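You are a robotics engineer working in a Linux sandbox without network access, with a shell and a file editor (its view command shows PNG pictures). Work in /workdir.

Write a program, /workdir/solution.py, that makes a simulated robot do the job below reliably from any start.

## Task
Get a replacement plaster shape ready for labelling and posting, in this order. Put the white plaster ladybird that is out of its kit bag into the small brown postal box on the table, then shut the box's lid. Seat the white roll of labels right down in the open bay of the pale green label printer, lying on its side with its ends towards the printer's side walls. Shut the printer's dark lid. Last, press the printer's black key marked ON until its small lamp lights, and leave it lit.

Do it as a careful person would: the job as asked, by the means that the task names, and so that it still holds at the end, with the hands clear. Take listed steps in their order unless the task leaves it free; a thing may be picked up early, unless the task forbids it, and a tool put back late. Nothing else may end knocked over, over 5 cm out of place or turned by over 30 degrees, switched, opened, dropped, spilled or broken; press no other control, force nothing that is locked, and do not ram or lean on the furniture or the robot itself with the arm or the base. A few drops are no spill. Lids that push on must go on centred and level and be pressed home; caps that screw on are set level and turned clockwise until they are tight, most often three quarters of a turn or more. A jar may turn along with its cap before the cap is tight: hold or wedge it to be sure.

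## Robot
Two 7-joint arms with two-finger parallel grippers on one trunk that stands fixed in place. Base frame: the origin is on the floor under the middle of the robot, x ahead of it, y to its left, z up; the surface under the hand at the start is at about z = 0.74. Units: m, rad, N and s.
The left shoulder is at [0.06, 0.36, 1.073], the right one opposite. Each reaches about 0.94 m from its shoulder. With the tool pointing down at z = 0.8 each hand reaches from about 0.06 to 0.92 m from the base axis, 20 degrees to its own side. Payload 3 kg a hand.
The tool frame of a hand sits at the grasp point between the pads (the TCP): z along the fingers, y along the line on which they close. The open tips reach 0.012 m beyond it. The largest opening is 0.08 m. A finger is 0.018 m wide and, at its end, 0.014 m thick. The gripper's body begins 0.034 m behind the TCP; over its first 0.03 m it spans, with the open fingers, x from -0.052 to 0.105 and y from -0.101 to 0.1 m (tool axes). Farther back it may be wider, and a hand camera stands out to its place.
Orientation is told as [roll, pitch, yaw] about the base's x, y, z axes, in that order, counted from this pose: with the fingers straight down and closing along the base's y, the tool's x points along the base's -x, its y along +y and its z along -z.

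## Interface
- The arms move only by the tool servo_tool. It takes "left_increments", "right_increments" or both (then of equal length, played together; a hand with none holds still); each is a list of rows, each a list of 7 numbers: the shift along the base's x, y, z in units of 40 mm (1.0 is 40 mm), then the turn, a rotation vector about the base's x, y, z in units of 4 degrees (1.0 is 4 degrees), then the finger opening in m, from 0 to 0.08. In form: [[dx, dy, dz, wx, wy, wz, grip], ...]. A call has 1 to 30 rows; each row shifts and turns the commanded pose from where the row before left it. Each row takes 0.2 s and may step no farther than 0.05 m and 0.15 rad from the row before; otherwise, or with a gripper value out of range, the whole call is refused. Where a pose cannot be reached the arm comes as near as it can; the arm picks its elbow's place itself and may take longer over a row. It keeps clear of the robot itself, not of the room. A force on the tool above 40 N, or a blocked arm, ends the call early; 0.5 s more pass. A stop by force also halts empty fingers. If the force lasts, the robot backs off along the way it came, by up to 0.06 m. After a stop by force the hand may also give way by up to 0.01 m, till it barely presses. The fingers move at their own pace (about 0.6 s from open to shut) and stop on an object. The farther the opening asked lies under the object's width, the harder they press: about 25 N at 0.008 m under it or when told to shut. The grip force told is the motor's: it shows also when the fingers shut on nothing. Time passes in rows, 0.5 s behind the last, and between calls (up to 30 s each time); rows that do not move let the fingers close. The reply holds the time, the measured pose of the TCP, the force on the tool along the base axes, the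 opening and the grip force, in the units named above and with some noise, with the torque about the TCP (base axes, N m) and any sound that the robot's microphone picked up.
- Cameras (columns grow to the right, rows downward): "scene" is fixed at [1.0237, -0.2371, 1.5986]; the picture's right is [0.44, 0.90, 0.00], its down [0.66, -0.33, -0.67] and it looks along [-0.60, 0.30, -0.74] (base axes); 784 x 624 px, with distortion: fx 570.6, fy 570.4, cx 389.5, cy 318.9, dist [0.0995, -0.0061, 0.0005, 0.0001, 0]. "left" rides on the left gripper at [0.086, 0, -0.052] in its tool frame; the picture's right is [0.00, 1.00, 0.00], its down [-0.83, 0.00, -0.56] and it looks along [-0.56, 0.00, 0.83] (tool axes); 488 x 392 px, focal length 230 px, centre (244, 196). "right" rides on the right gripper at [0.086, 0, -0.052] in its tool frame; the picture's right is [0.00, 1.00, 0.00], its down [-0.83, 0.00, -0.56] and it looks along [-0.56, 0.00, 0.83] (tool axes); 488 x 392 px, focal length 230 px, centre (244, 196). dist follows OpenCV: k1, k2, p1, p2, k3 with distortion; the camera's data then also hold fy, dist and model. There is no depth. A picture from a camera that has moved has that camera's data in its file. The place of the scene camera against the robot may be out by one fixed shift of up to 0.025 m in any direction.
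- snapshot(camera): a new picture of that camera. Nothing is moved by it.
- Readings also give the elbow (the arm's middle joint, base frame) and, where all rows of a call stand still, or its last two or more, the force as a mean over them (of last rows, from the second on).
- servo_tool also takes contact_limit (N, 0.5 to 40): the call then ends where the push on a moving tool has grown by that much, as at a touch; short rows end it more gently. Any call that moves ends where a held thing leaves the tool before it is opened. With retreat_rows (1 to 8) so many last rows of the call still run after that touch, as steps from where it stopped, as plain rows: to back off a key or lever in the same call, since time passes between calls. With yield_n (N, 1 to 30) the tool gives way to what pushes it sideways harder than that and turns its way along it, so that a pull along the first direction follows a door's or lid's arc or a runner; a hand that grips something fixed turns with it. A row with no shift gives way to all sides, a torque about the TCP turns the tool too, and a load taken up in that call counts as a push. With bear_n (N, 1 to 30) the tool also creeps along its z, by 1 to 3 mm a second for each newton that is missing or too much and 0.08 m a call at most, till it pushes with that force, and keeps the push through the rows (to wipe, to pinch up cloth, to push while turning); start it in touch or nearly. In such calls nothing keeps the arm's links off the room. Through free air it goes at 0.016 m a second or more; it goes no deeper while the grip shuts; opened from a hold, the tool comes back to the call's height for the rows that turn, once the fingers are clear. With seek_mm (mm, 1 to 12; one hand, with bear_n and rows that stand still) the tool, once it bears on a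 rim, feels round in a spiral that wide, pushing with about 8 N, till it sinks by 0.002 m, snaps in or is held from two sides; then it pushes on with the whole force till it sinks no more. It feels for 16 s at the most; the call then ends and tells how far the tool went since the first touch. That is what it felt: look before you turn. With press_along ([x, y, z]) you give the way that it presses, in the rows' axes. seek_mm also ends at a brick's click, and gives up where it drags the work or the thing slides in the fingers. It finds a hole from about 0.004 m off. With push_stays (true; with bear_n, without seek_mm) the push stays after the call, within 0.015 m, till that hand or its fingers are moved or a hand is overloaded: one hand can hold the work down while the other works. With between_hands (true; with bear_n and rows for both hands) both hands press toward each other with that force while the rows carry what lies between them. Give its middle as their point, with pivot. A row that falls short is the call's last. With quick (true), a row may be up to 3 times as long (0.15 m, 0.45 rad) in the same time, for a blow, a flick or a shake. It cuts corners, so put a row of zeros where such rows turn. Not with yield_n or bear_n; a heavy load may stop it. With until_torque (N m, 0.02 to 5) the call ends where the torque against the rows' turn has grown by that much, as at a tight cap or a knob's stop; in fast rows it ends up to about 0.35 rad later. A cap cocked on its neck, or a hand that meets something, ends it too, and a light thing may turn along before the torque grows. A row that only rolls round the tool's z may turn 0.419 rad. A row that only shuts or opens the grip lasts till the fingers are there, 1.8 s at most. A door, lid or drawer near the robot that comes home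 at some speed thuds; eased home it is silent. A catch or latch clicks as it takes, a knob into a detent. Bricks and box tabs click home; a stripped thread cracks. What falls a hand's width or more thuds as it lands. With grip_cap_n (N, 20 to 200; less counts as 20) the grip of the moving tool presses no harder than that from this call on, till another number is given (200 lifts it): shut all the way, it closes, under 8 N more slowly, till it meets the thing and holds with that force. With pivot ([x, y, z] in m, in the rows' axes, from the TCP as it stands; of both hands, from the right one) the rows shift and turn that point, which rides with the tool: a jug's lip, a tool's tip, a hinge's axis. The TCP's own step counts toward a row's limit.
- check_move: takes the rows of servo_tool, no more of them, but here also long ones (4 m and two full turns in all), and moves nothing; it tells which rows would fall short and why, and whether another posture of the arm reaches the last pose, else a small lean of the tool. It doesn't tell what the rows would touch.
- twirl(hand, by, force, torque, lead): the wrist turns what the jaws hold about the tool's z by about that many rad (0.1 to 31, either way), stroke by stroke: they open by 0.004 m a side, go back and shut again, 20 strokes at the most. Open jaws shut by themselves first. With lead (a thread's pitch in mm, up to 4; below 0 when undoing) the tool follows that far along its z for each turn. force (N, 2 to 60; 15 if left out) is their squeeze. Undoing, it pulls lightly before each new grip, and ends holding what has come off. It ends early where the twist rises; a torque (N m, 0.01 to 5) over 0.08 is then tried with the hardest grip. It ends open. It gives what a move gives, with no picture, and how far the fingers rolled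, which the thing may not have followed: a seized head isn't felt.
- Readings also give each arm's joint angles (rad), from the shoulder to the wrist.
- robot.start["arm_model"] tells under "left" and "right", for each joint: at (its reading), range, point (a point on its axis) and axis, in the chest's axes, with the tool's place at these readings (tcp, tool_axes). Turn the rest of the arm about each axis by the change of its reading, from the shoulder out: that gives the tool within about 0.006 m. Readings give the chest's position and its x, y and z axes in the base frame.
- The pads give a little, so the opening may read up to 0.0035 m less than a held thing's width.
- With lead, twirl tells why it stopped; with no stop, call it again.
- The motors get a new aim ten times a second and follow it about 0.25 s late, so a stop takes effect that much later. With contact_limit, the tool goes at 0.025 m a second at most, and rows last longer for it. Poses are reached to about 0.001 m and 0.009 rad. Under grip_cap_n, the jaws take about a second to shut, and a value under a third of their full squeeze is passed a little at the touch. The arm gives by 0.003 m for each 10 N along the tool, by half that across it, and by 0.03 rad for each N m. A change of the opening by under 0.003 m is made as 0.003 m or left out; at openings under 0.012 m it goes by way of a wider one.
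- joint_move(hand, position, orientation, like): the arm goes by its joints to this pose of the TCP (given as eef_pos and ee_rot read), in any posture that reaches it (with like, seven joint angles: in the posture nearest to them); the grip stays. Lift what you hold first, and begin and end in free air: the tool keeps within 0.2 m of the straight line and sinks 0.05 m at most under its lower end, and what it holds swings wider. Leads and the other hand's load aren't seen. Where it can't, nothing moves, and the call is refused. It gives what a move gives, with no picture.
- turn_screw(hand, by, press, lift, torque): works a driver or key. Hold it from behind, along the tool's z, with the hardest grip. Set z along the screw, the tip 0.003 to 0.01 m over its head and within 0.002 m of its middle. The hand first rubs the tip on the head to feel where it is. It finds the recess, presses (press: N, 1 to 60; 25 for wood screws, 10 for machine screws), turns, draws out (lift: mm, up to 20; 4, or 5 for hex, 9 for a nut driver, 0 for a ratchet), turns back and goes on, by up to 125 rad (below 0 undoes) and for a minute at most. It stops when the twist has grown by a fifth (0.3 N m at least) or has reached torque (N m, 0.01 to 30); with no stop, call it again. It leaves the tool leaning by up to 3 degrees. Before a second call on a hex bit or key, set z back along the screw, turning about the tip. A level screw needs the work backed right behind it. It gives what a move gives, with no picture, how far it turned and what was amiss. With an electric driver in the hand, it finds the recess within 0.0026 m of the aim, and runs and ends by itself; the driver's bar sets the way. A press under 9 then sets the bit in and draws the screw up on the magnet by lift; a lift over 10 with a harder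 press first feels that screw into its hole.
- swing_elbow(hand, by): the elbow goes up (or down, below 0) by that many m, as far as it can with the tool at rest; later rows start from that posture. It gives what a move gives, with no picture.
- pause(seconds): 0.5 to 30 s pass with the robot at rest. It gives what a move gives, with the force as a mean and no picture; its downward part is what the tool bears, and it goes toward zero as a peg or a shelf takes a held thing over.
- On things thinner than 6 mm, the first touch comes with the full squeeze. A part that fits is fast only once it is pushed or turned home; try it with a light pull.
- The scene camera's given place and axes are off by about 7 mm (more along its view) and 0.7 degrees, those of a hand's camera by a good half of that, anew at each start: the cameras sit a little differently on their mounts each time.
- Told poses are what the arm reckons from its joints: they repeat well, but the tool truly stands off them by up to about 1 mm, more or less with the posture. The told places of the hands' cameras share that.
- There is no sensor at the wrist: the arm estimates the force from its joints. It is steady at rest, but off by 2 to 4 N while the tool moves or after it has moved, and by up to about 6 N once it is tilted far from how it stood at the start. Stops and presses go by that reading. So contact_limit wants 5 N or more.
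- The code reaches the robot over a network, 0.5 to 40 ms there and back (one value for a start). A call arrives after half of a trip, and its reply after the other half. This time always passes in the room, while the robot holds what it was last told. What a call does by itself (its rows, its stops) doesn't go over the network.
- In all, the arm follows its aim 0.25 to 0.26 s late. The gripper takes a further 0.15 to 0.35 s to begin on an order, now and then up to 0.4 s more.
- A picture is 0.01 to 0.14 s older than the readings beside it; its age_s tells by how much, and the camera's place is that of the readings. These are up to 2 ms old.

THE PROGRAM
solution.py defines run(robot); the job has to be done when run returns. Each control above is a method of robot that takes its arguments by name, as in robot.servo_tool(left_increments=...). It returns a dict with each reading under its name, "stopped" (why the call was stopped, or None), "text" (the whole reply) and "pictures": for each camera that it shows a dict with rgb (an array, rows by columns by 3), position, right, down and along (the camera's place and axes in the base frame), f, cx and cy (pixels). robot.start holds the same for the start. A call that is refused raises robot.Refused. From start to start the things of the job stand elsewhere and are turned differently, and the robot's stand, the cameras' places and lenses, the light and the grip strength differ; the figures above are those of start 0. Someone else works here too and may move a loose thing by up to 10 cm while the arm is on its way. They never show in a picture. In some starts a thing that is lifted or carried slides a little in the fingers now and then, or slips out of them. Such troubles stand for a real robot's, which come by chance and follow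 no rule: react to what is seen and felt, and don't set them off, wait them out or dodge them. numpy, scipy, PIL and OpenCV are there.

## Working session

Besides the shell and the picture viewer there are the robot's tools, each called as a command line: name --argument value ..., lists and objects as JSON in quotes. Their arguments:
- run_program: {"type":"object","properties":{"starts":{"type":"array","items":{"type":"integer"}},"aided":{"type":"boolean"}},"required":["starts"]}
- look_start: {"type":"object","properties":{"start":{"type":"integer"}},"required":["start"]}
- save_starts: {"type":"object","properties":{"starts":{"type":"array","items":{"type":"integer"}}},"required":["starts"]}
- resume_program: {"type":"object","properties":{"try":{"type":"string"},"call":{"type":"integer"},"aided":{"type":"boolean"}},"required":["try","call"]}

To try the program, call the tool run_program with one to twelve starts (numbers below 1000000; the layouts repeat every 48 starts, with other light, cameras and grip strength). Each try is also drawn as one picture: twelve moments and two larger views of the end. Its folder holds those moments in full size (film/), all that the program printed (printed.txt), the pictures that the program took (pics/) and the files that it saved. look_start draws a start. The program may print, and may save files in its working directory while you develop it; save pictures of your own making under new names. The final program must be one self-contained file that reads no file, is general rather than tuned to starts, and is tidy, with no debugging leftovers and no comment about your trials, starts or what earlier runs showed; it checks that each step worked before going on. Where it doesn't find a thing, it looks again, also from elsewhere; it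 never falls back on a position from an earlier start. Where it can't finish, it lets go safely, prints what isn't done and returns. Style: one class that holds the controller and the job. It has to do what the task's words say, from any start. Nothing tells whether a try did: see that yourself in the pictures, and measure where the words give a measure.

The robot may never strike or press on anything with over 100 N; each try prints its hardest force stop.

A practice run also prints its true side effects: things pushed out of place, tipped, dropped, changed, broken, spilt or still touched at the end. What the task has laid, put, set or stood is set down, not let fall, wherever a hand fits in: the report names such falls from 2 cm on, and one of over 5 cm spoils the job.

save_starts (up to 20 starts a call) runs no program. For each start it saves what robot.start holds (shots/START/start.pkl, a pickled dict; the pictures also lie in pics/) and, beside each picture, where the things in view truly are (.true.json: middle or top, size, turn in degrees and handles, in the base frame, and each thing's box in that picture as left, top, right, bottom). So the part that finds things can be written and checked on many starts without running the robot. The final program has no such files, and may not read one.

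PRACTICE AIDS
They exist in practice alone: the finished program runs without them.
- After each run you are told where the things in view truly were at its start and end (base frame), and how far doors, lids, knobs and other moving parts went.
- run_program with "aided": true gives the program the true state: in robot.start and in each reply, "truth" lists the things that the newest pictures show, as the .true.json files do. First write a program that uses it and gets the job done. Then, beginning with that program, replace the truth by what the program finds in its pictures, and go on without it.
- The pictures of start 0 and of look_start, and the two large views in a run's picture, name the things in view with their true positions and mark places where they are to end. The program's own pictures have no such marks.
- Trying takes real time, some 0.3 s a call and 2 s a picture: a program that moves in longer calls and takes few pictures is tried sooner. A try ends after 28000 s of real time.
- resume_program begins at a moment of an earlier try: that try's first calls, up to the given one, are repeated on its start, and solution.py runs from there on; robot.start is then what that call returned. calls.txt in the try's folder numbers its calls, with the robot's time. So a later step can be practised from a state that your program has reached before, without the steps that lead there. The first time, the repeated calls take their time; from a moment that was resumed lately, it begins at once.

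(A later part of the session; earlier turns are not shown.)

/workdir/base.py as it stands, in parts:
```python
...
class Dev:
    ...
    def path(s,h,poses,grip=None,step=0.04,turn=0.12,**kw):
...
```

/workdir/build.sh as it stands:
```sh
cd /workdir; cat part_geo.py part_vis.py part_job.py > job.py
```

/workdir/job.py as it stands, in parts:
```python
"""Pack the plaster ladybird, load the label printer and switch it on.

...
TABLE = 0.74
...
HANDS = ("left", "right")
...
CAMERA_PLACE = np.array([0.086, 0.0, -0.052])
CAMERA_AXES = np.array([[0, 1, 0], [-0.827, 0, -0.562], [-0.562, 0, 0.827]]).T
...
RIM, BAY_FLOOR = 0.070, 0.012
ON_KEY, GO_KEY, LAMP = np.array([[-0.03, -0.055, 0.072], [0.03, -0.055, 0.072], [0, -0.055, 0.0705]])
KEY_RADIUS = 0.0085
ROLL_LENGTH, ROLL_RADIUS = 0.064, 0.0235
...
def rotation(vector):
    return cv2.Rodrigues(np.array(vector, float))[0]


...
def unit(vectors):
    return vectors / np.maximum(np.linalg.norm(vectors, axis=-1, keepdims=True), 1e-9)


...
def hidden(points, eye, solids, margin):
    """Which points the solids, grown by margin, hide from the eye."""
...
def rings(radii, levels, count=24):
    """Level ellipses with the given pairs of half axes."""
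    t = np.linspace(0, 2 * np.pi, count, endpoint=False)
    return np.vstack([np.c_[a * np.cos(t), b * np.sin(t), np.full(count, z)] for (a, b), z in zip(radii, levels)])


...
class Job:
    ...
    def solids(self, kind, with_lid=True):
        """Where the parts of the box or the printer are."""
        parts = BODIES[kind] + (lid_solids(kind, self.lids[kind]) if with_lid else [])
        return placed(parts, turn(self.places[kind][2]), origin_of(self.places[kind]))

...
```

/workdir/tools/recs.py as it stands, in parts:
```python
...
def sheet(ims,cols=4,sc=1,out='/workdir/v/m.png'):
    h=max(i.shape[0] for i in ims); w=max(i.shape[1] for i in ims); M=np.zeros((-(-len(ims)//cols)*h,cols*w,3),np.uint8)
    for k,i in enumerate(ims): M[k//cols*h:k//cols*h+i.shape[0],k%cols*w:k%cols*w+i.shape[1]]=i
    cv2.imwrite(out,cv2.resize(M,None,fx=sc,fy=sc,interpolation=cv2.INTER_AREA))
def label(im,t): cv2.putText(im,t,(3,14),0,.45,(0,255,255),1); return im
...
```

View /workdir/v/m.png

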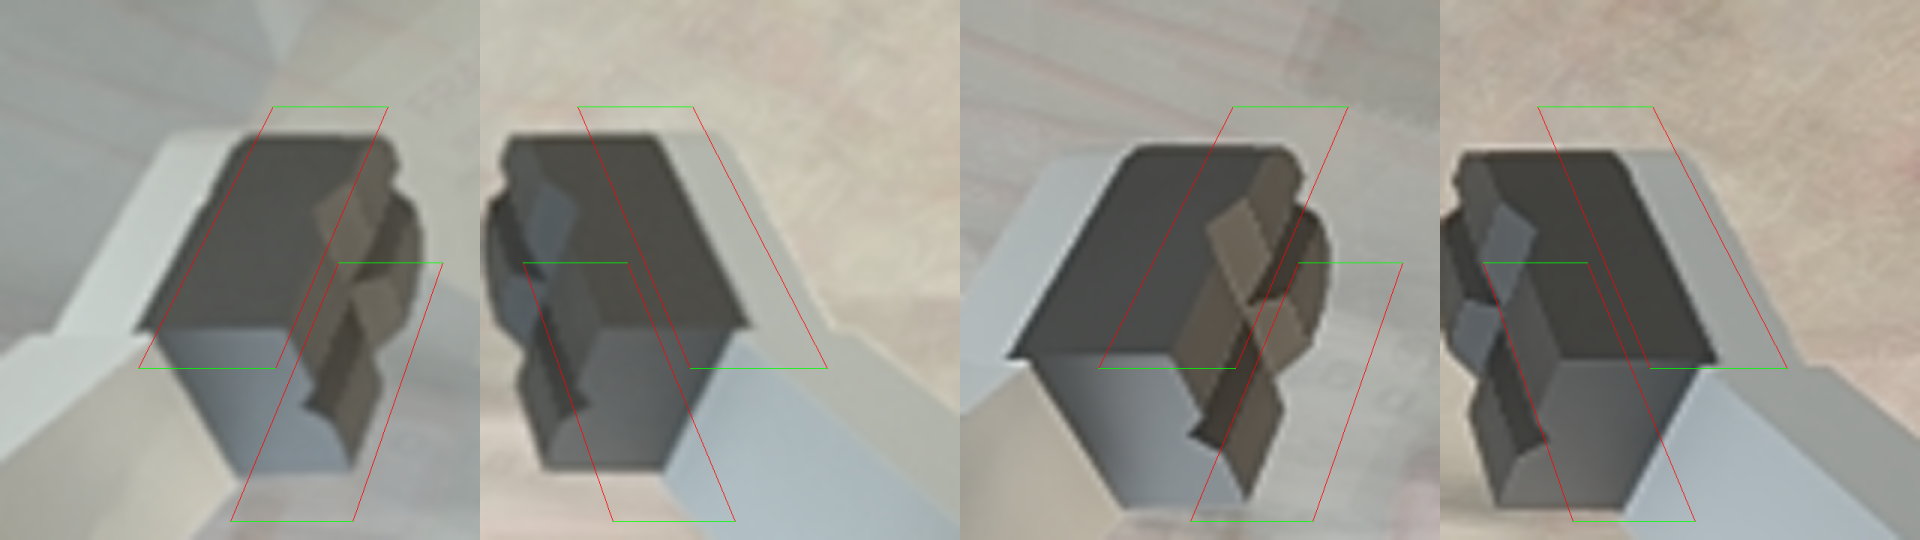

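```bash
cd /workdir && cat > part_vis.py <<'EOF'


# ------------------------------------------------------------------- vision
# A set of edges has one row for each sample: its point, its direction, and +1 or -1
# if the picture is brighter or darker on its left (0 if either may be).
EDGE_CONTRAST = 0.022
COLOUR_AXES = np.array([[1 / 3, 1 / 3, 1 / 3], [0.7, 0, -0.7], [-0.6, 1.2, -0.6]], np.float32)


def edges_along(corners, brighter=0, spacing=0.005, closed=False):
    corners = np.array([*corners, corners[0]] if closed else corners, float)
    lengths = np.r_[0, np.cumsum(np.linalg.norm(np.diff(corners, axis=0), axis=1))]
    count = max(2, round(lengths[-1] / spacing))
    marks = (np.arange(count) + 0.5) / count * lengths[-1]
    piece = np.searchsorted(lengths, marks) - 1
    way = unit(corners[piece + 1] - corners[piece])
    return np.c_[corners[piece] + way * (marks - lengths[piece])[:, None], way, np.full(count, brighter)]


def oblong(x0, x1, y0, y1, z, brighter=0, spacing=0.006, rounded=0.002):
    corners = np.array([[x0, y0, z], [x1, y0, z], [x1, y1, z], [x0, y1, z]], float)
    sides = [(a, b, rounded * unit(b - a)) for a, b in zip(corners, np.roll(corners, -1, 0))]
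    return np.vstack([edges_along([a + cut, b - cut], brighter, spacing) for a, b, cut in sides])


def circle(centre, radius, brighter, spacing=0.002):
    return edges_along(centre + rings([(radius, radius)], [0], 96), brighter, spacing, closed=True)


def moved(edges, axes, origin):
    return np.c_[edges[:, :3] @ axes.T + origin, edges[:, 3:6] @ axes.T, edges[:, 6]]


def pad_edges():
    """The outline of the black pads of the open fingers, in the axes of the hand's camera."""
    lines = [[(PADS[0], 0.0415, PADS[1]), (PADS[0], 0.0470, PADS[1])],
             [(PADS[0], PADS[2], 0.010), (PADS[0], PADS[2], -0.005)],
             [(0.007, PADS[3], PADS[4]), (-0.006, PADS[3], PADS[4])],
             [(-PADS[5], 0.0465, PADS[4]), (-PADS[5], 0.0410, PADS[4])],
             [(-PADS[5], PADS[6], -0.005), (-PADS[5], PADS[6], -0.001)]]
    right = np.vstack([edges_along(line, 1, 0.0007) for line in lines])
    edges = np.vstack([right, right * [1, -1, 1, 1, -1, 1, -1]])
    return moved(edges, CAMERA_AXES.T, -CAMERA_PLACE @ CAMERA_AXES)


PADS = [0.009, 0.012, 0.0485, 0.0478, -0.0062, 0.009, 0.04]
BODY_EDGES = {
    "box": np.vstack([oblong(-0.08, 0.08, -0.0675, 0.0675, 0.045), oblong(-0.08, 0.08, -0.0675, 0.0675, 0, 0, 0.012)]
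                     + [edges_along([(x, y, 0.004), (x, y, 0.041)], 0, 0.009)
                        for x in (-0.08, 0.08) for y in (-0.0675, 0.0675)]),
    "printer": np.vstack([circle(ON_KEY, KEY_RADIUS, -1), circle(GO_KEY, KEY_RADIUS, -1),
                          oblong(-0.044, 0.044, -0.033, 0.033, RIM, -1),
                          oblong(-0.051, 0.051, -0.072, 0.039, RIM - 0.001, 0, 0.008, 0.007)]),
}
LID_EDGES = {
    "box": edges_along([(-0.08, -0.01, 0), (-0.08, -0.137, 0), (0.08, -0.137, 0), (0.08, -0.01, 0)], 0, 0.008),
    "printer": edges_along([(-0.052, -0.005, 0.0015), (-0.052, -0.072, 0.0015), (0.052, -0.072, 0.0015),
                            (0.052, -0.005, 0.0015)], 0, 0.006),
}
PLANES = {"box": 0.045, "printer": RIM, "roll": ROLL_RADIUS, "ladybird": 0.005}
TURNS = {"box": np.arange(0, 360, 6), "printer": np.arange(0, 360, 6), "roll": np.arange(0, 180, 12), "ladybird": [0]}


def shades(rgb):
    """Logarithms of brightness, of red over blue and of green over the two."""
    return np.log(np.asarray(rgb, np.float32) + 12) @ COLOUR_AXES.T


def slopes(image):
    return [cv2.Sobel(image, -1, dx, 1 - dx, scale=1 / 8) for dx in (1, 0)]


class Picture:
    """A hand camera's picture, with the camera's place in the base frame."""

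    def __init__(self, rgb, lens, eye, axes, blockers=()):
        self.lens, self.eye, self.axes, self.blockers = lens, eye, axes, list(blockers)
        self.shades = cv2.GaussianBlur(shades(rgb), (0, 0), 0.7)
        self.slopes = slopes(self.shades)

    def project(self, points):
        local = (points - self.eye) @ self.axes
        return local[..., :2] / np.maximum(local[..., 2:], 0.01) * self.lens[0] + self.lens[1:]

    def shows(self, points, solids=()):
        """Which points lie in the picture and are hidden neither by the hand nor by the solids."""
        pixels = self.project(points)
        inside = ((pixels > 3) & (pixels < np.array(self.shades.shape[1::-1]) - 4)).all(1)
        return inside & ~hidden(points, self.eye, self.blockers, 0.002) & ~hidden(points, self.eye, solids, -0.0006)

    @staticmethod
    def sample(image, pixels):
        grid = pixels.reshape(-1, pixels.shape[-2], 2).astype(np.float32)
        values = cv2.remap(image, grid, None, cv2.INTER_LINEAR, borderMode=cv2.BORDER_REPLICATE)
        return values.reshape(*pixels.shape[:-1], -1)

    def trace(self, edges):
        """The edges' pixels and the directions to their left."""
        pixels = self.project(edges[:, :3])
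        way = unit(self.project(edges[:, :3] + 1e-4 * edges[:, 3:6]) - pixels)
        return pixels, way[:, ::-1] * [1, -1]

    def contrast(self, pixels, left, brighter):
        """How steeply the picture changes across the edges, at pixels of the shape (any, edges, 2)."""
        dx, dy = (self.sample(slope, pixels) for slope in self.slopes)
        across, along = dx * left[:, :1] + dy * left[:, 1:], dx * left[:, 1:] - dy * left[:, :1]
        across[..., 0] *= np.where(across[..., 0] * brighter < 0, 0.25, 1)
        return np.maximum(np.linalg.norm(across, axis=-1) - np.linalg.norm(along, axis=-1), 0)

    def support(self, edges):
        """For each edge, from 0 to 1, how clearly the picture shows it at just that place."""
        pixels, left = self.trace(edges)
        steep = self.contrast(pixels + np.arange(-4, 5)[:, None, None] * left, left, edges[:, 6])
        peak = np.maximum(steep[3:6].max(0) - 0.5 * np.maximum(steep[0], steep[-1]), 0)
        return peak ** 2 / (peak ** 2 + (EDGE_CONTRAST / 2) ** 2)

    def fit(self, model, values, spreads, ranges):
        """Adjust the values until the edges model(values)(values) lie on the picture's.

        model(values) picks the edges in view and returns the function that places them.
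        """
        start, spreads = np.array(values, float), np.array(spreads)
        values = start
        for reach in ranges:
            place = model(values)
            edges = place(values)
            if len(edges) < 10:
                break
            pixels, left = self.trace(edges)
            scale = np.maximum(reach * self.lens[0] / np.linalg.norm(edges[:, :3] - self.eye, axis=1), 2)
            steps = np.linspace(-1, 1, 33)[:, None]
            steep = self.contrast(pixels + (steps * scale)[..., None] * left, left, edges[:, 6])
            weights = (np.sqrt(steep) * (1 - 0.5 * steps ** 2)) ** 16 + 1e-30
            best = steps[np.argmax(weights, 0), 0]
            weights = steep ** 4 * (np.abs(steps - best) * scale < 1.2) + 1e-30
            offsets = (weights * steps).sum(0) / weights.sum(0) * scale
            clear = steep.max(0) ** 2 / (steep.max(0) ** 2 + EDGE_CONTRAST ** 2)
            rates = np.stack([((self.project(place(values + nudge)[:, :3]) - pixels) * left).sum(1) * 1000
                              for nudge in np.diag(spreads) / 1000], 1)
            change = np.zeros(len(values))
            for _ in range(4):
                weighted = rates.T * clear / (1 + ((offsets - rates @ change) / (0.35 * scale)) ** 2)
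                change = np.linalg.solve(weighted @ rates + np.eye(len(values)),
                                         weighted @ offsets + (start - values) / spreads)
            values = values + change * spreads
        return values

    def from_above(self, centre, size, height, cell):
        """The picture laid onto a level square: its points, their shades and which of them it shows."""
        line = np.arange(-round(size / cell), round(size / cell) + 1) * cell
        points = np.stack(np.meshgrid(centre[0] + line, centre[1] + line, [TABLE + height]), -1)[:, :, 0]
        shown = self.shows(points.reshape(-1, 3)).reshape(points.shape[:2])
        blur = 0.35 * cell * self.lens[0] / (self.eye[2] - TABLE - height)
        return points, self.sample(cv2.GaussianBlur(self.shades, (0, 0), blur), self.project(points)), shown


def mount_of(rgb, lens):
    """How a hand's camera really sits, from where it shows the pads: turn and shift in its own axes."""
    picture, pads = Picture(rgb, lens, np.zeros(3), np.eye(3)), pad_edges()
    line = np.arange(-0.011, 0.0111, 0.001)
    shifts = np.stack(np.meshgrid(line, line, np.arange(-0.016, 0.0161, 0.002)), -1).reshape(-1, 1, 3)
    steep = picture.contrast(picture.project(pads[:, :3] + shifts), picture.trace(pads)[1], pads[:, 6])
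    shift = shifts[np.argmax(np.sqrt(steep).sum(1)), 0]
    values = picture.fit(lambda _: lambda v: moved(pads, rotation(v[3:]), v[:3]), [*shift, 0, 0, 0],
                         [0.004, 0.004, 0.006, 0.002, 0.002, 0.004], (0.0015, 0.001, 0.001))
    return values
EOF
sh build.sh; cat > tools/padtest.py <<'EOF'
import sys; sys.path[:0]=['/workdir','/workdir/tools']
import job; from job import *; from recs import *
lens=np.array([230.4,243.5,195.5])
D=[(s,h,cv2.imread(f'shots/{s}/pics/000_{h}.png')[...,::-1]) for s in range(48) for h in HANDS]
V=np.array([mount_of(im,lens) for s,h,im in D]); np.set_printoptions(suppress=True,precision=2,linewidth=200)
print('mean',V.mean(0)*1000,'sd',V.std(0)*1000,'max',np.abs(V).max(0)*1000)
ims=[];S=[];R=[]
for (s,h,im),v in zip(D,V):
    p=Picture(im,lens,np.zeros(3),np.eye(3)); e=moved(pad_edges(),rotation(v[3:]),v[:3]); S.append(p.support(e).mean())
    px,left=p.trace(e); st=np.linspace(-2,2,41)[:,None]; c=p.contrast(px+st[...,None]*left,left,e[:,6]); R.append(st[np.argmax(c,0),0]*e[:,6])
    z=cv2.resize(np.ascontiguousarray(im[240:345,70:418,::-1]),None,fx=2.7,fy=2.7,interpolation=cv2.INTER_CUBIC)
    for q in px: cv2.circle(z,tuple(((q-[70,240]+.5)*2.7).astype(int)),1,(0,0,255),-1)
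    ims.append(label(z,f'{s} {h} {S[-1]:.2f} {v*1000}'))
print(np.sort(S)[:10]); R=np.median(R,0); print(R[:len(R)//2]); print(R[len(R)//2:])
sheet([ims[i] for i in np.argsort(S)[[0,1,2,3,4,5,50,90]]],2)
EOF
python3 tools/padtest.py
```

```text
mean [-0.27 -0.62 -0.56  0.07  0.02 -0.02] sd [2.61 2.47 4.37 0.1  0.63 4.26] max [ 8.47  6.18 10.47  0.35  1.36  9.75]
[0.79 0.8  0.8  0.8  0.81 0.82 0.82 0.82 0.83 0.83]
[-0.9  -1.   -1.4  -0.85 -0.95 -1.   -1.35 -1.1  -0.7  -2.   -0.5  -0.3  -0.2  -0.1  -0.15 -0.1  -0.1   0.    0.    0.    0.    0.1   0.1   0.1   0.1   0.1   0.1   0.1   0.1  -0.1  -0.1   0.    0.
  0.    0.    0.   -0.1   0.1   0.    0.1   0.1   0.1   0.1   0.2   0.1   0.2   0.2   0.3  -0.15 -0.3  -0.3  -0.3  -0.35 -0.45 -0.5  -0.6   0.6   0.4   0.35  0.4   0.45  0.3 ]
[ 0.4   0.55  0.85  1.    0.4   0.5  -0.3   0.35  0.45 -0.75 -0.7  -0.35 -0.2  -0.1   0.    0.   -0.1  -0.1   0.    0.    0.    0.1   0.    0.    0.1   0.1   0.1   0.1   0.2   0.1   0.1   0.1   0.05
  0.1   0.1   0.    0.1   0.    0.1   0.1   0.    0.1   0.    0.    0.    0.1   0.1   0.1   0.   -0.1  -0.2  -0.3  -0.3  -0.3  -0.4  -0.4   0.6   0.5   0.4   0.5   0.4   0.5 ]
```

View /workdir/v/m.png

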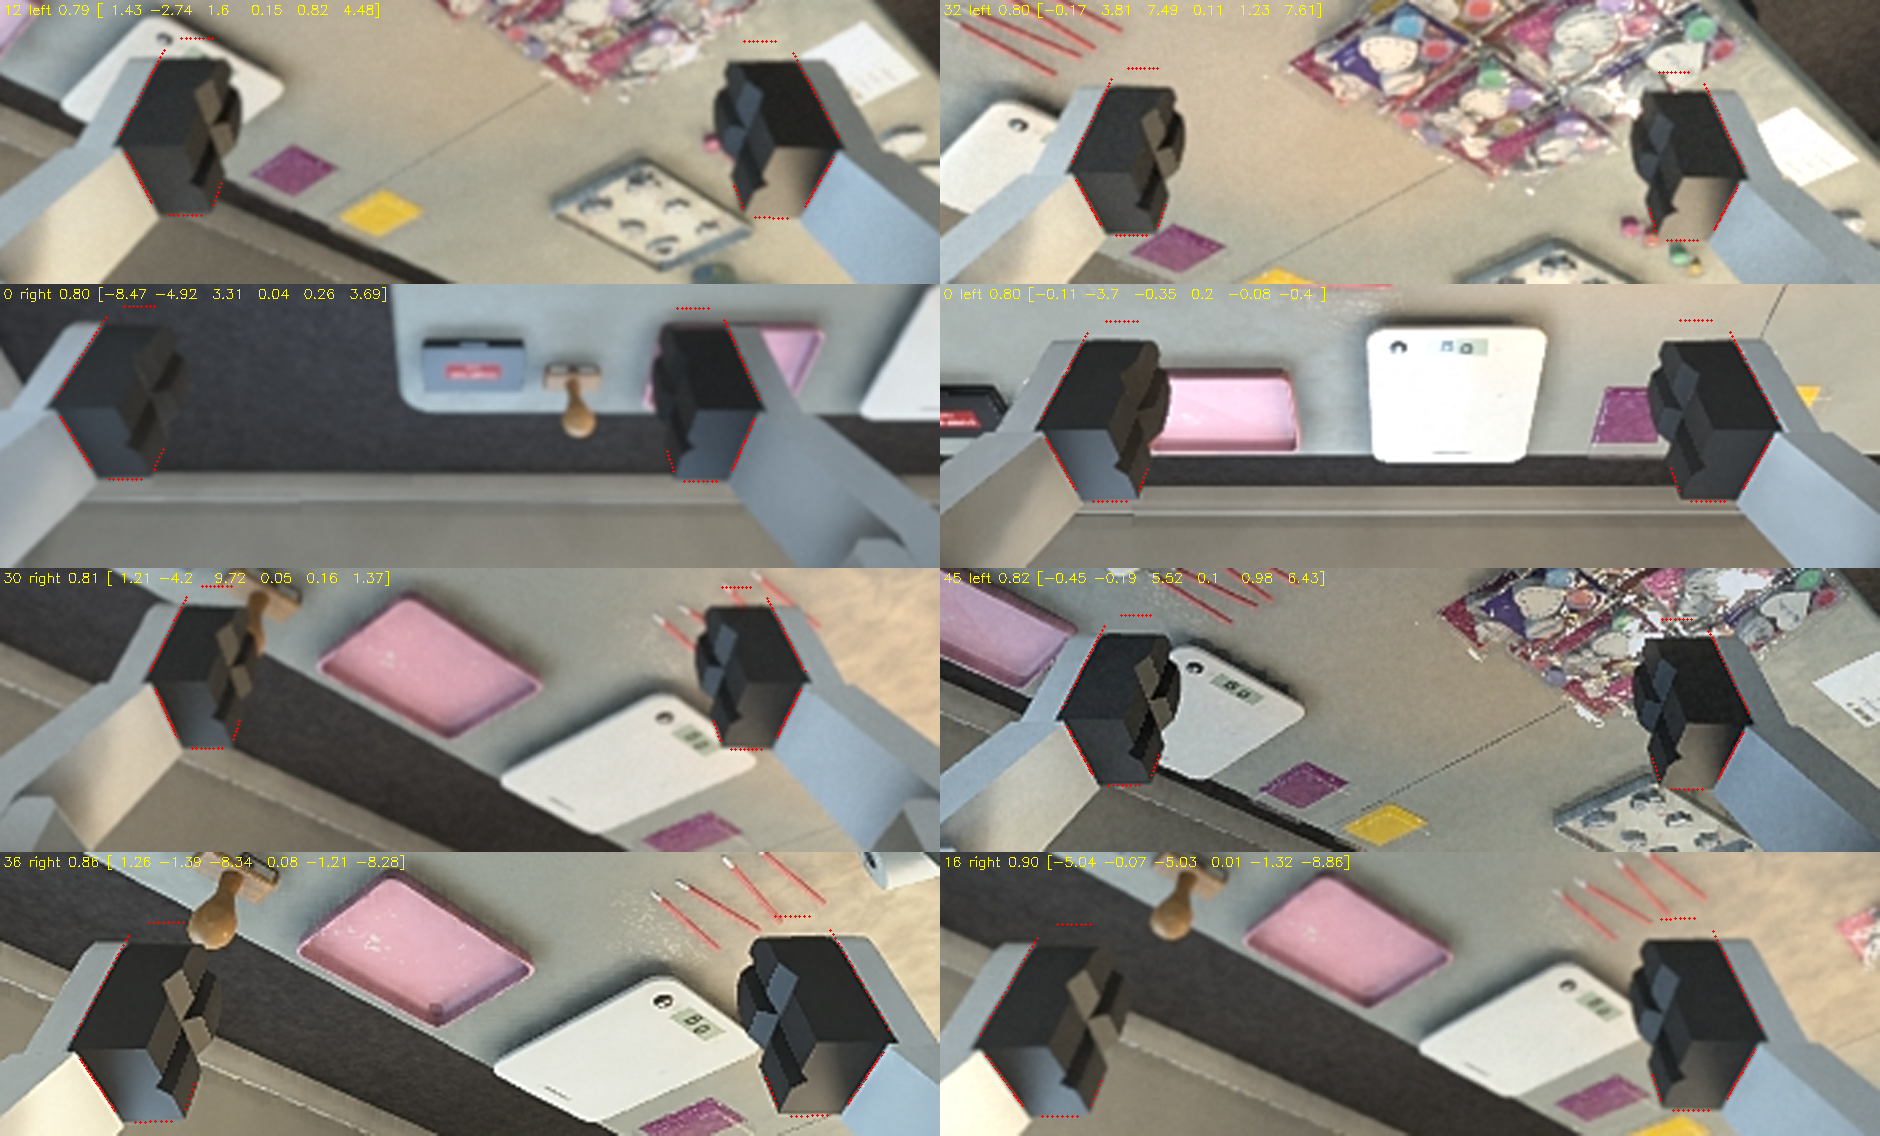

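```bash
cd /workdir && ls && cat build.sh && wc -l part_*.py dev.py && cat part_geo.py
```

```text
__pycache__
base.py
build.sh
dev.py
job.py
part_geo.py
part_job.py
part_vis.py
pics
runs
shots
solution.py
start0
tools
v
cd /workdir; cat part_geo.py part_vis.py part_job.py > job.py
  270 part_geo.py
  625 part_job.py
  166 part_vis.py
   51 dev.py
 1112 total
"""Pack the plaster ladybird, load the label printer and switch it on.

The place of a thing on the table is [x, y, yaw].  The pose of a tool is
[x, y, z, yaw, lean_x, lean_y]: fingers down, turned by yaw, then leant by a
level rotation vector.  A solid is a cuboid: (centre, half sizes, axes).
"""
import itertools
from types import SimpleNamespace

import cv2
import numpy as np
from scipy.spatial.transform import Rotation

TABLE = 0.74
UP = np.array([0.0, 0.0, 1.0])
DEG = np.pi / 180

# ---------------------------------------------------------------- the robot
HANDS = ("left", "right")
SHOULDER = {"left": np.array([0.06, 0.36, 1.073]), "right": np.array([0.06, -0.36, 1.073])}
REST = {"left": np.array([0.40, 0.47, 1.12, 0.3, 0, 0]), "right": np.array([0.40, -0.47, 1.12, -0.3, 0, 0])}
WRIST_TURN = {"left": (-3.40, 1.85), "right": (-1.85, 3.40)}
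WRIST_REACH = 0.711
UPPER_ARM, FOREARM, ARM_RADIUS = 0.3266, 0.3928, 0.06
FINGERS_DOWN = np.diag([-1.0, 1.0, -1.0])
OPEN, TIP, PAD = 0.08, 0.012, 0.009
CAMERA_PLACE = np.array([0.086, 0.0, -0.052])
CAMERA_AXES = np.array([[0, 1, 0], [-0.827, 0, -0.562], [-0.562, 0, 0.827]]).T
FREE, LOADED, NEAR, CREEP = 0.04, 0.02, 0.008, 0.001    # metres a row
HOVER = 0.05

# --------------------------------------------------------------- the things
# Box and printer: the origin lies under the middle of the hollow, y points to the hinge.
BOX_FLOOR = 0.004
RIM, BAY_FLOOR = 0.070, 0.012
ON_KEY, GO_KEY, LAMP = np.array([[-0.03, -0.055, 0.072], [0.03, -0.055, 0.072], [0, -0.055, 0.0705]])
KEY_RADIUS = 0.0085
ROLL_LENGTH, ROLL_RADIUS = 0.064, 0.0235
ROLL_DEPTH = TIP + ROLL_RADIUS - 0.007    # from the TCP to the roll's axis, held by the edge of its ends
LADYBIRD_SIZE = np.array([0.033, 0.037, 0.013])
VIEW_POINTS = {"box": [0, 0.01, 0.045], "printer": [0, -0.03, RIM], "roll": [0, 0, 0.047], "ladybird": [0, 0, 0.013]}
VIEW_HEIGHTS = {"box": 0.27, "printer": 0.22, "roll": 0.2, "ladybird": 0.2}
LIDS = {
    "box": SimpleNamespace(hinge=np.array([0, 0.0675, 0.047]), length=0.137, face=0.001, open=130 * DEG,
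                           push_radius=0.118, push_sides=(0.0, -0.025, 0.025)),
    "printer": SimpleNamespace(hinge=np.array([0, 0.039, 0.072]), length=0.072, face=0.003, open=110 * DEG,
                               push_radius=0.056, push_sides=(-0.037, 0.037)),
}


# ----------------------------------------------------------------- geometry
def rotation(vector):
    return cv2.Rodrigues(np.array(vector, float))[0]


def turn(yaw):
    c, s = np.cos(yaw), np.sin(yaw)
    return np.array([[c, -s, 0], [s, c, 0], [0, 0, 1]])


def wrap(angle, period=2 * np.pi):
    return (angle + period / 2) % period - period / 2


def unit(vectors):
    return vectors / np.maximum(np.linalg.norm(vectors, axis=-1, keepdims=True), 1e-9)


def degrees(*angles):
    """The angles, given in degrees, and their negatives."""
    return np.unique([*angles, *(-a for a in angles)]) * DEG


def origin_of(place):
    return np.array([place[0], place[1], TABLE])


def on_table(place, points):
    """Points of a thing's own frame in the base frame."""
    return np.asarray(points) @ turn(place[2]).T + origin_of(place)


def tool_axes(pose):
    return rotation([pose[4], pose[5], 0]) @ turn(pose[3]) @ FINGERS_DOWN


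def tool_pose(position, axes, near_yaw=0.0):
    z = axes[:, 2]
    lean = unit(np.array([z[1], -z[0], 0])) * np.arccos(np.clip(-z[2], -1, 1))
    level = rotation(-lean) @ axes @ FINGERS_DOWN
    yaw = near_yaw + wrap(np.arctan2(level[1, 0], level[0, 0]) - near_yaw)
    return np.array([*position, yaw, lean[0], lean[1]])


def nodded(yaw, nod, cant=0.0):
    """Tool axes leant about the closing line (nod > 0 lifts the camera), then about the level line across it."""
    return turn(yaw) @ rotation([cant, 0, 0]) @ rotation([0, nod, 0]) @ FINGERS_DOWN


def shifted(pose, shift):
    return pose + np.array([*shift, 0, 0, 0])


def raised(pose, height):
    return shifted(pose, height * UP)


def backed(pose, distance):
    return shifted(pose, -distance * tool_axes(pose)[:, 2])


def between(poses, step, turn_step):
    """Poses along the straight lines through the given ones, without the first."""
    out = []
    for a, b in zip(poses, poses[1:]):
        swing = abs(b[3] - a[3]) + np.linalg.norm(b[4:] - a[4:])
        count = max(1, int(np.ceil(max(np.linalg.norm(b[:3] - a[:3]) / step, swing / turn_step))))
        out += [a + (b - a) * k / count for k in range(1, count + 1)]
    return out


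def cuboid(x0, x1, y0, y1, z0, z1):
    low, high = np.array([x0, y0, z0]), np.array([x1, y1, z1])
    return (low + high) / 2, np.abs(high - low) / 2, np.eye(3)


def placed(solids, axes, origin):
    return [(axes @ centre + origin, half, axes @ own) for centre, half, own in solids]


def surface(solids, spacing):
    """Points on the faces of the solids, their corners included."""
    out = []
    for centre, half, axes in solids:
        lines = [np.linspace(-h, h, int(np.ceil(2 * h / spacing)) + 1) for h in half]
        grid = np.stack(np.meshgrid(*lines), -1).reshape(-1, 3)
        out.append(grid[(np.abs(grid) > half - 1e-9).any(1)] @ axes.T + centre)
    return np.vstack(out)


def gap_to(points, solids):
    """The least distance of each point from the solids."""
    gaps = [np.linalg.norm(np.maximum(np.abs((points - centre) @ axes) - half, 0), axis=1)
            for centre, half, axes in solids]
    return np.min(gaps, axis=0)


def gap_to_line(points, a, b):
    along = np.clip((points - a) @ (b - a) / ((b - a) @ (b - a)), 0, 1)
    return np.linalg.norm(points - a - along[:, None] * (b - a), axis=1)


def hidden(points, eye, solids, margin):
    """Which points the solids, grown by margin, hide from the eye."""
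    covered = np.zeros(len(points), bool)
    for centre, half, axes in solids:
        start, way = (eye - centre) @ axes, (points - eye) @ axes
        size = np.maximum(half + margin, 1e-5)
        way = np.where(np.abs(way) < 1e-9, 1e-9, way)
        a, b = (-size - start) / way, (size - start) / way
        enter, leave = np.minimum(a, b).max(1), np.maximum(a, b).min(1)
        covered |= (enter < leave) & (leave > 0) & (enter < 1)
    return covered


def rings(radii, levels, count=24):
    """Level ellipses with the given pairs of half axes."""
    t = np.linspace(0, 2 * np.pi, count, endpoint=False)
    return np.vstack([np.c_[a * np.cos(t), b * np.sin(t), np.full(count, z)] for (a, b), z in zip(radii, levels)])


# ------------------------------------------------------------------- shapes
PALM = [cuboid(-0.022, 0.022, -0.104, 0.104, -0.060, -0.034), cuboid(-0.033, 0.033, -0.107, 0.107, -0.110, -0.060),
        cuboid(-0.053, -0.020, -0.016, 0.016, -0.082, -0.034), cuboid(0.068, 0.108, -0.018, 0.018, -0.080, -0.035),
        cuboid(0.030, 0.075, -0.008, 0.008, -0.098, -0.060), cuboid(-0.040, 0.040, -0.096, 0.096, -0.150, -0.105),
        cuboid(-0.045, 0.045, -0.045, 0.045, -0.280, -0.100)]
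PALM_CORNERS = surface(PALM, 1.0)


def fingers(opening):
    parts = [(PAD, 0.0, 0.014, -0.007, TIP), (0.0105, 0.006, 0.021, -0.018, -0.007),
             (0.0105, 0.0, 0.027, -0.036, -0.018)]
    return [cuboid(-x, x, side * (opening / 2 + y0), side * (opening / 2 + y1), z0, z1)
            for x, y0, y1, z0, z1 in parts for side in (-1, 1)]


def lid_axes(angle):
    """Columns: along the hinge, from the free edge to the hinge, out of the outer face."""
    return rotation([-angle, 0, 0])


def lid_solids(kind, angle):
    lid = LIDS[kind]
    if kind == "box":
        parts = [cuboid(-0.08, 0.08, -lid.length, 0, -0.001, lid.face),
                 cuboid(-0.075, 0.075, -0.131, -0.129, -0.019, 0)]
    else:
        parts = [cuboid(-0.052, 0.052, -lid.length, 0, 0, lid.face),
                 cuboid(-0.02, 0.02, -0.072, -0.064, lid.face, 0.009)]
    return placed(parts, lid_axes(angle), lid.hinge)


BODIES = {
    "box": [cuboid(-0.08, 0.08, -0.0675, 0.0675, 0, BOX_FLOOR),
            cuboid(-0.08, 0.08, -0.0675, -0.065, 0, 0.045), cuboid(-0.08, 0.08, 0.065, 0.0675, 0, 0.045),
            cuboid(-0.08, -0.0775, -0.0675, 0.0675, 0, 0.045), cuboid(0.0775, 0.08, -0.0675, 0.0675, 0, 0.045)],
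    "printer": [cuboid(-0.052, 0.052, -0.073, 0.04, 0, BAY_FLOOR), cuboid(-0.052, 0.052, -0.073, -0.033, 0, RIM),
                cuboid(-0.052, -0.044, -0.033, 0.04, 0, RIM), cuboid(0.044, 0.052, -0.033, 0.04, 0, RIM),
                cuboid(-0.052, 0.052, 0.033, 0.04, 0, RIM), cuboid(-0.022, 0.022, -0.123, -0.073, 0, 0.022)],
}
ROLL_HULL = (rings([(ROLL_RADIUS, ROLL_RADIUS)] * 5, np.linspace(-0.5, 0.5, 5) * ROLL_LENGTH, 32)[:, [2, 0, 1]]
             + ROLL_RADIUS * UP)
HULLS = {
    "roll": ROLL_HULL,
    "ladybird": rings(np.outer([0.5, 0.49, 0.42, 0.25], LADYBIRD_SIZE[:2]), [0, 0.005, 0.010, 0.013]),
}


def arm_shape(hand, pose):
    """Wrist centre, elbow (taken as up), the wrist's distance from the shoulder and the last joint's turn."""
    axes = tool_axes(pose)
    z, ahead = axes[:, 2], -axes[:, 0]
    foot = pose[:3] - 0.207 * z
    forearm = unit(foot - SHOULDER[hand])
    for _ in range(2):
        out = unit(forearm - (forearm @ z) * z)
        wrist = foot - 0.088 * out
        reach = np.linalg.norm(wrist - SHOULDER[hand])
        line = unit(wrist - SHOULDER[hand])
        along = (reach ** 2 + UPPER_ARM ** 2 - FOREARM ** 2) / (2 * reach)
        rise = np.sqrt(max(UPPER_ARM ** 2 - along ** 2, 0))
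        elbow = SHOULDER[hand] + along * line + rise * unit(UP - line[2] * line)
        forearm = unit(wrist - elbow)
    plain = pose[3] - np.arctan2(line[1], line[0])
    twist = plain + wrap(np.arctan2(-np.cross(out, ahead) @ z, out @ ahead) - plain)
    return wrist, elbow, reach, twist


def clearance(hand, pose, solids, points):
    """The least gap between the points and the arm with these solids on its tool."""
    if not len(points):
        return np.inf
    axes = tool_axes(pose)
    wrist, elbow, _, _ = arm_shape(hand, pose)
    gap = min(gap_to_line(points, wrist, elbow).min(),
              gap_to_line(points, wrist, pose[:3] - 0.207 * axes[:, 2]).min()) - ARM_RADIUS
    near = points[np.linalg.norm(points - pose[:3], axis=1) < 0.24]
    return min(gap, gap_to((near - pose[:3]) @ axes, solids).min()) if len(near) else gap


def with_turns(hand, position, axes):
    """The poses with these axes that the last joint can take: none, one or two."""
    bearing = position - SHOULDER[hand]
    pose = tool_pose(position, axes, np.arctan2(bearing[1], bearing[0]))
    twist = arm_shape(hand, pose)[3]
    low, high = WRIST_TURN[hand]
    return [pose + [0, 0, 0, k, 0, 0] for k in (0, -2 * np.pi, 2 * np.pi) if low < twist + k < high]


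def cheapest(options, extra_cost):
    """The option whose cost plus extra_cost (costly to work out, inf if ruled out) is least, or None."""
    best = None
    for option in sorted(options, key=lambda o: o.cost):
        if best is not None and option.cost >= best.total:
            break
        option.total = option.cost + extra_cost(option)
        if option.total < (np.inf if best is None else best.total):
            best = option
    return best
```

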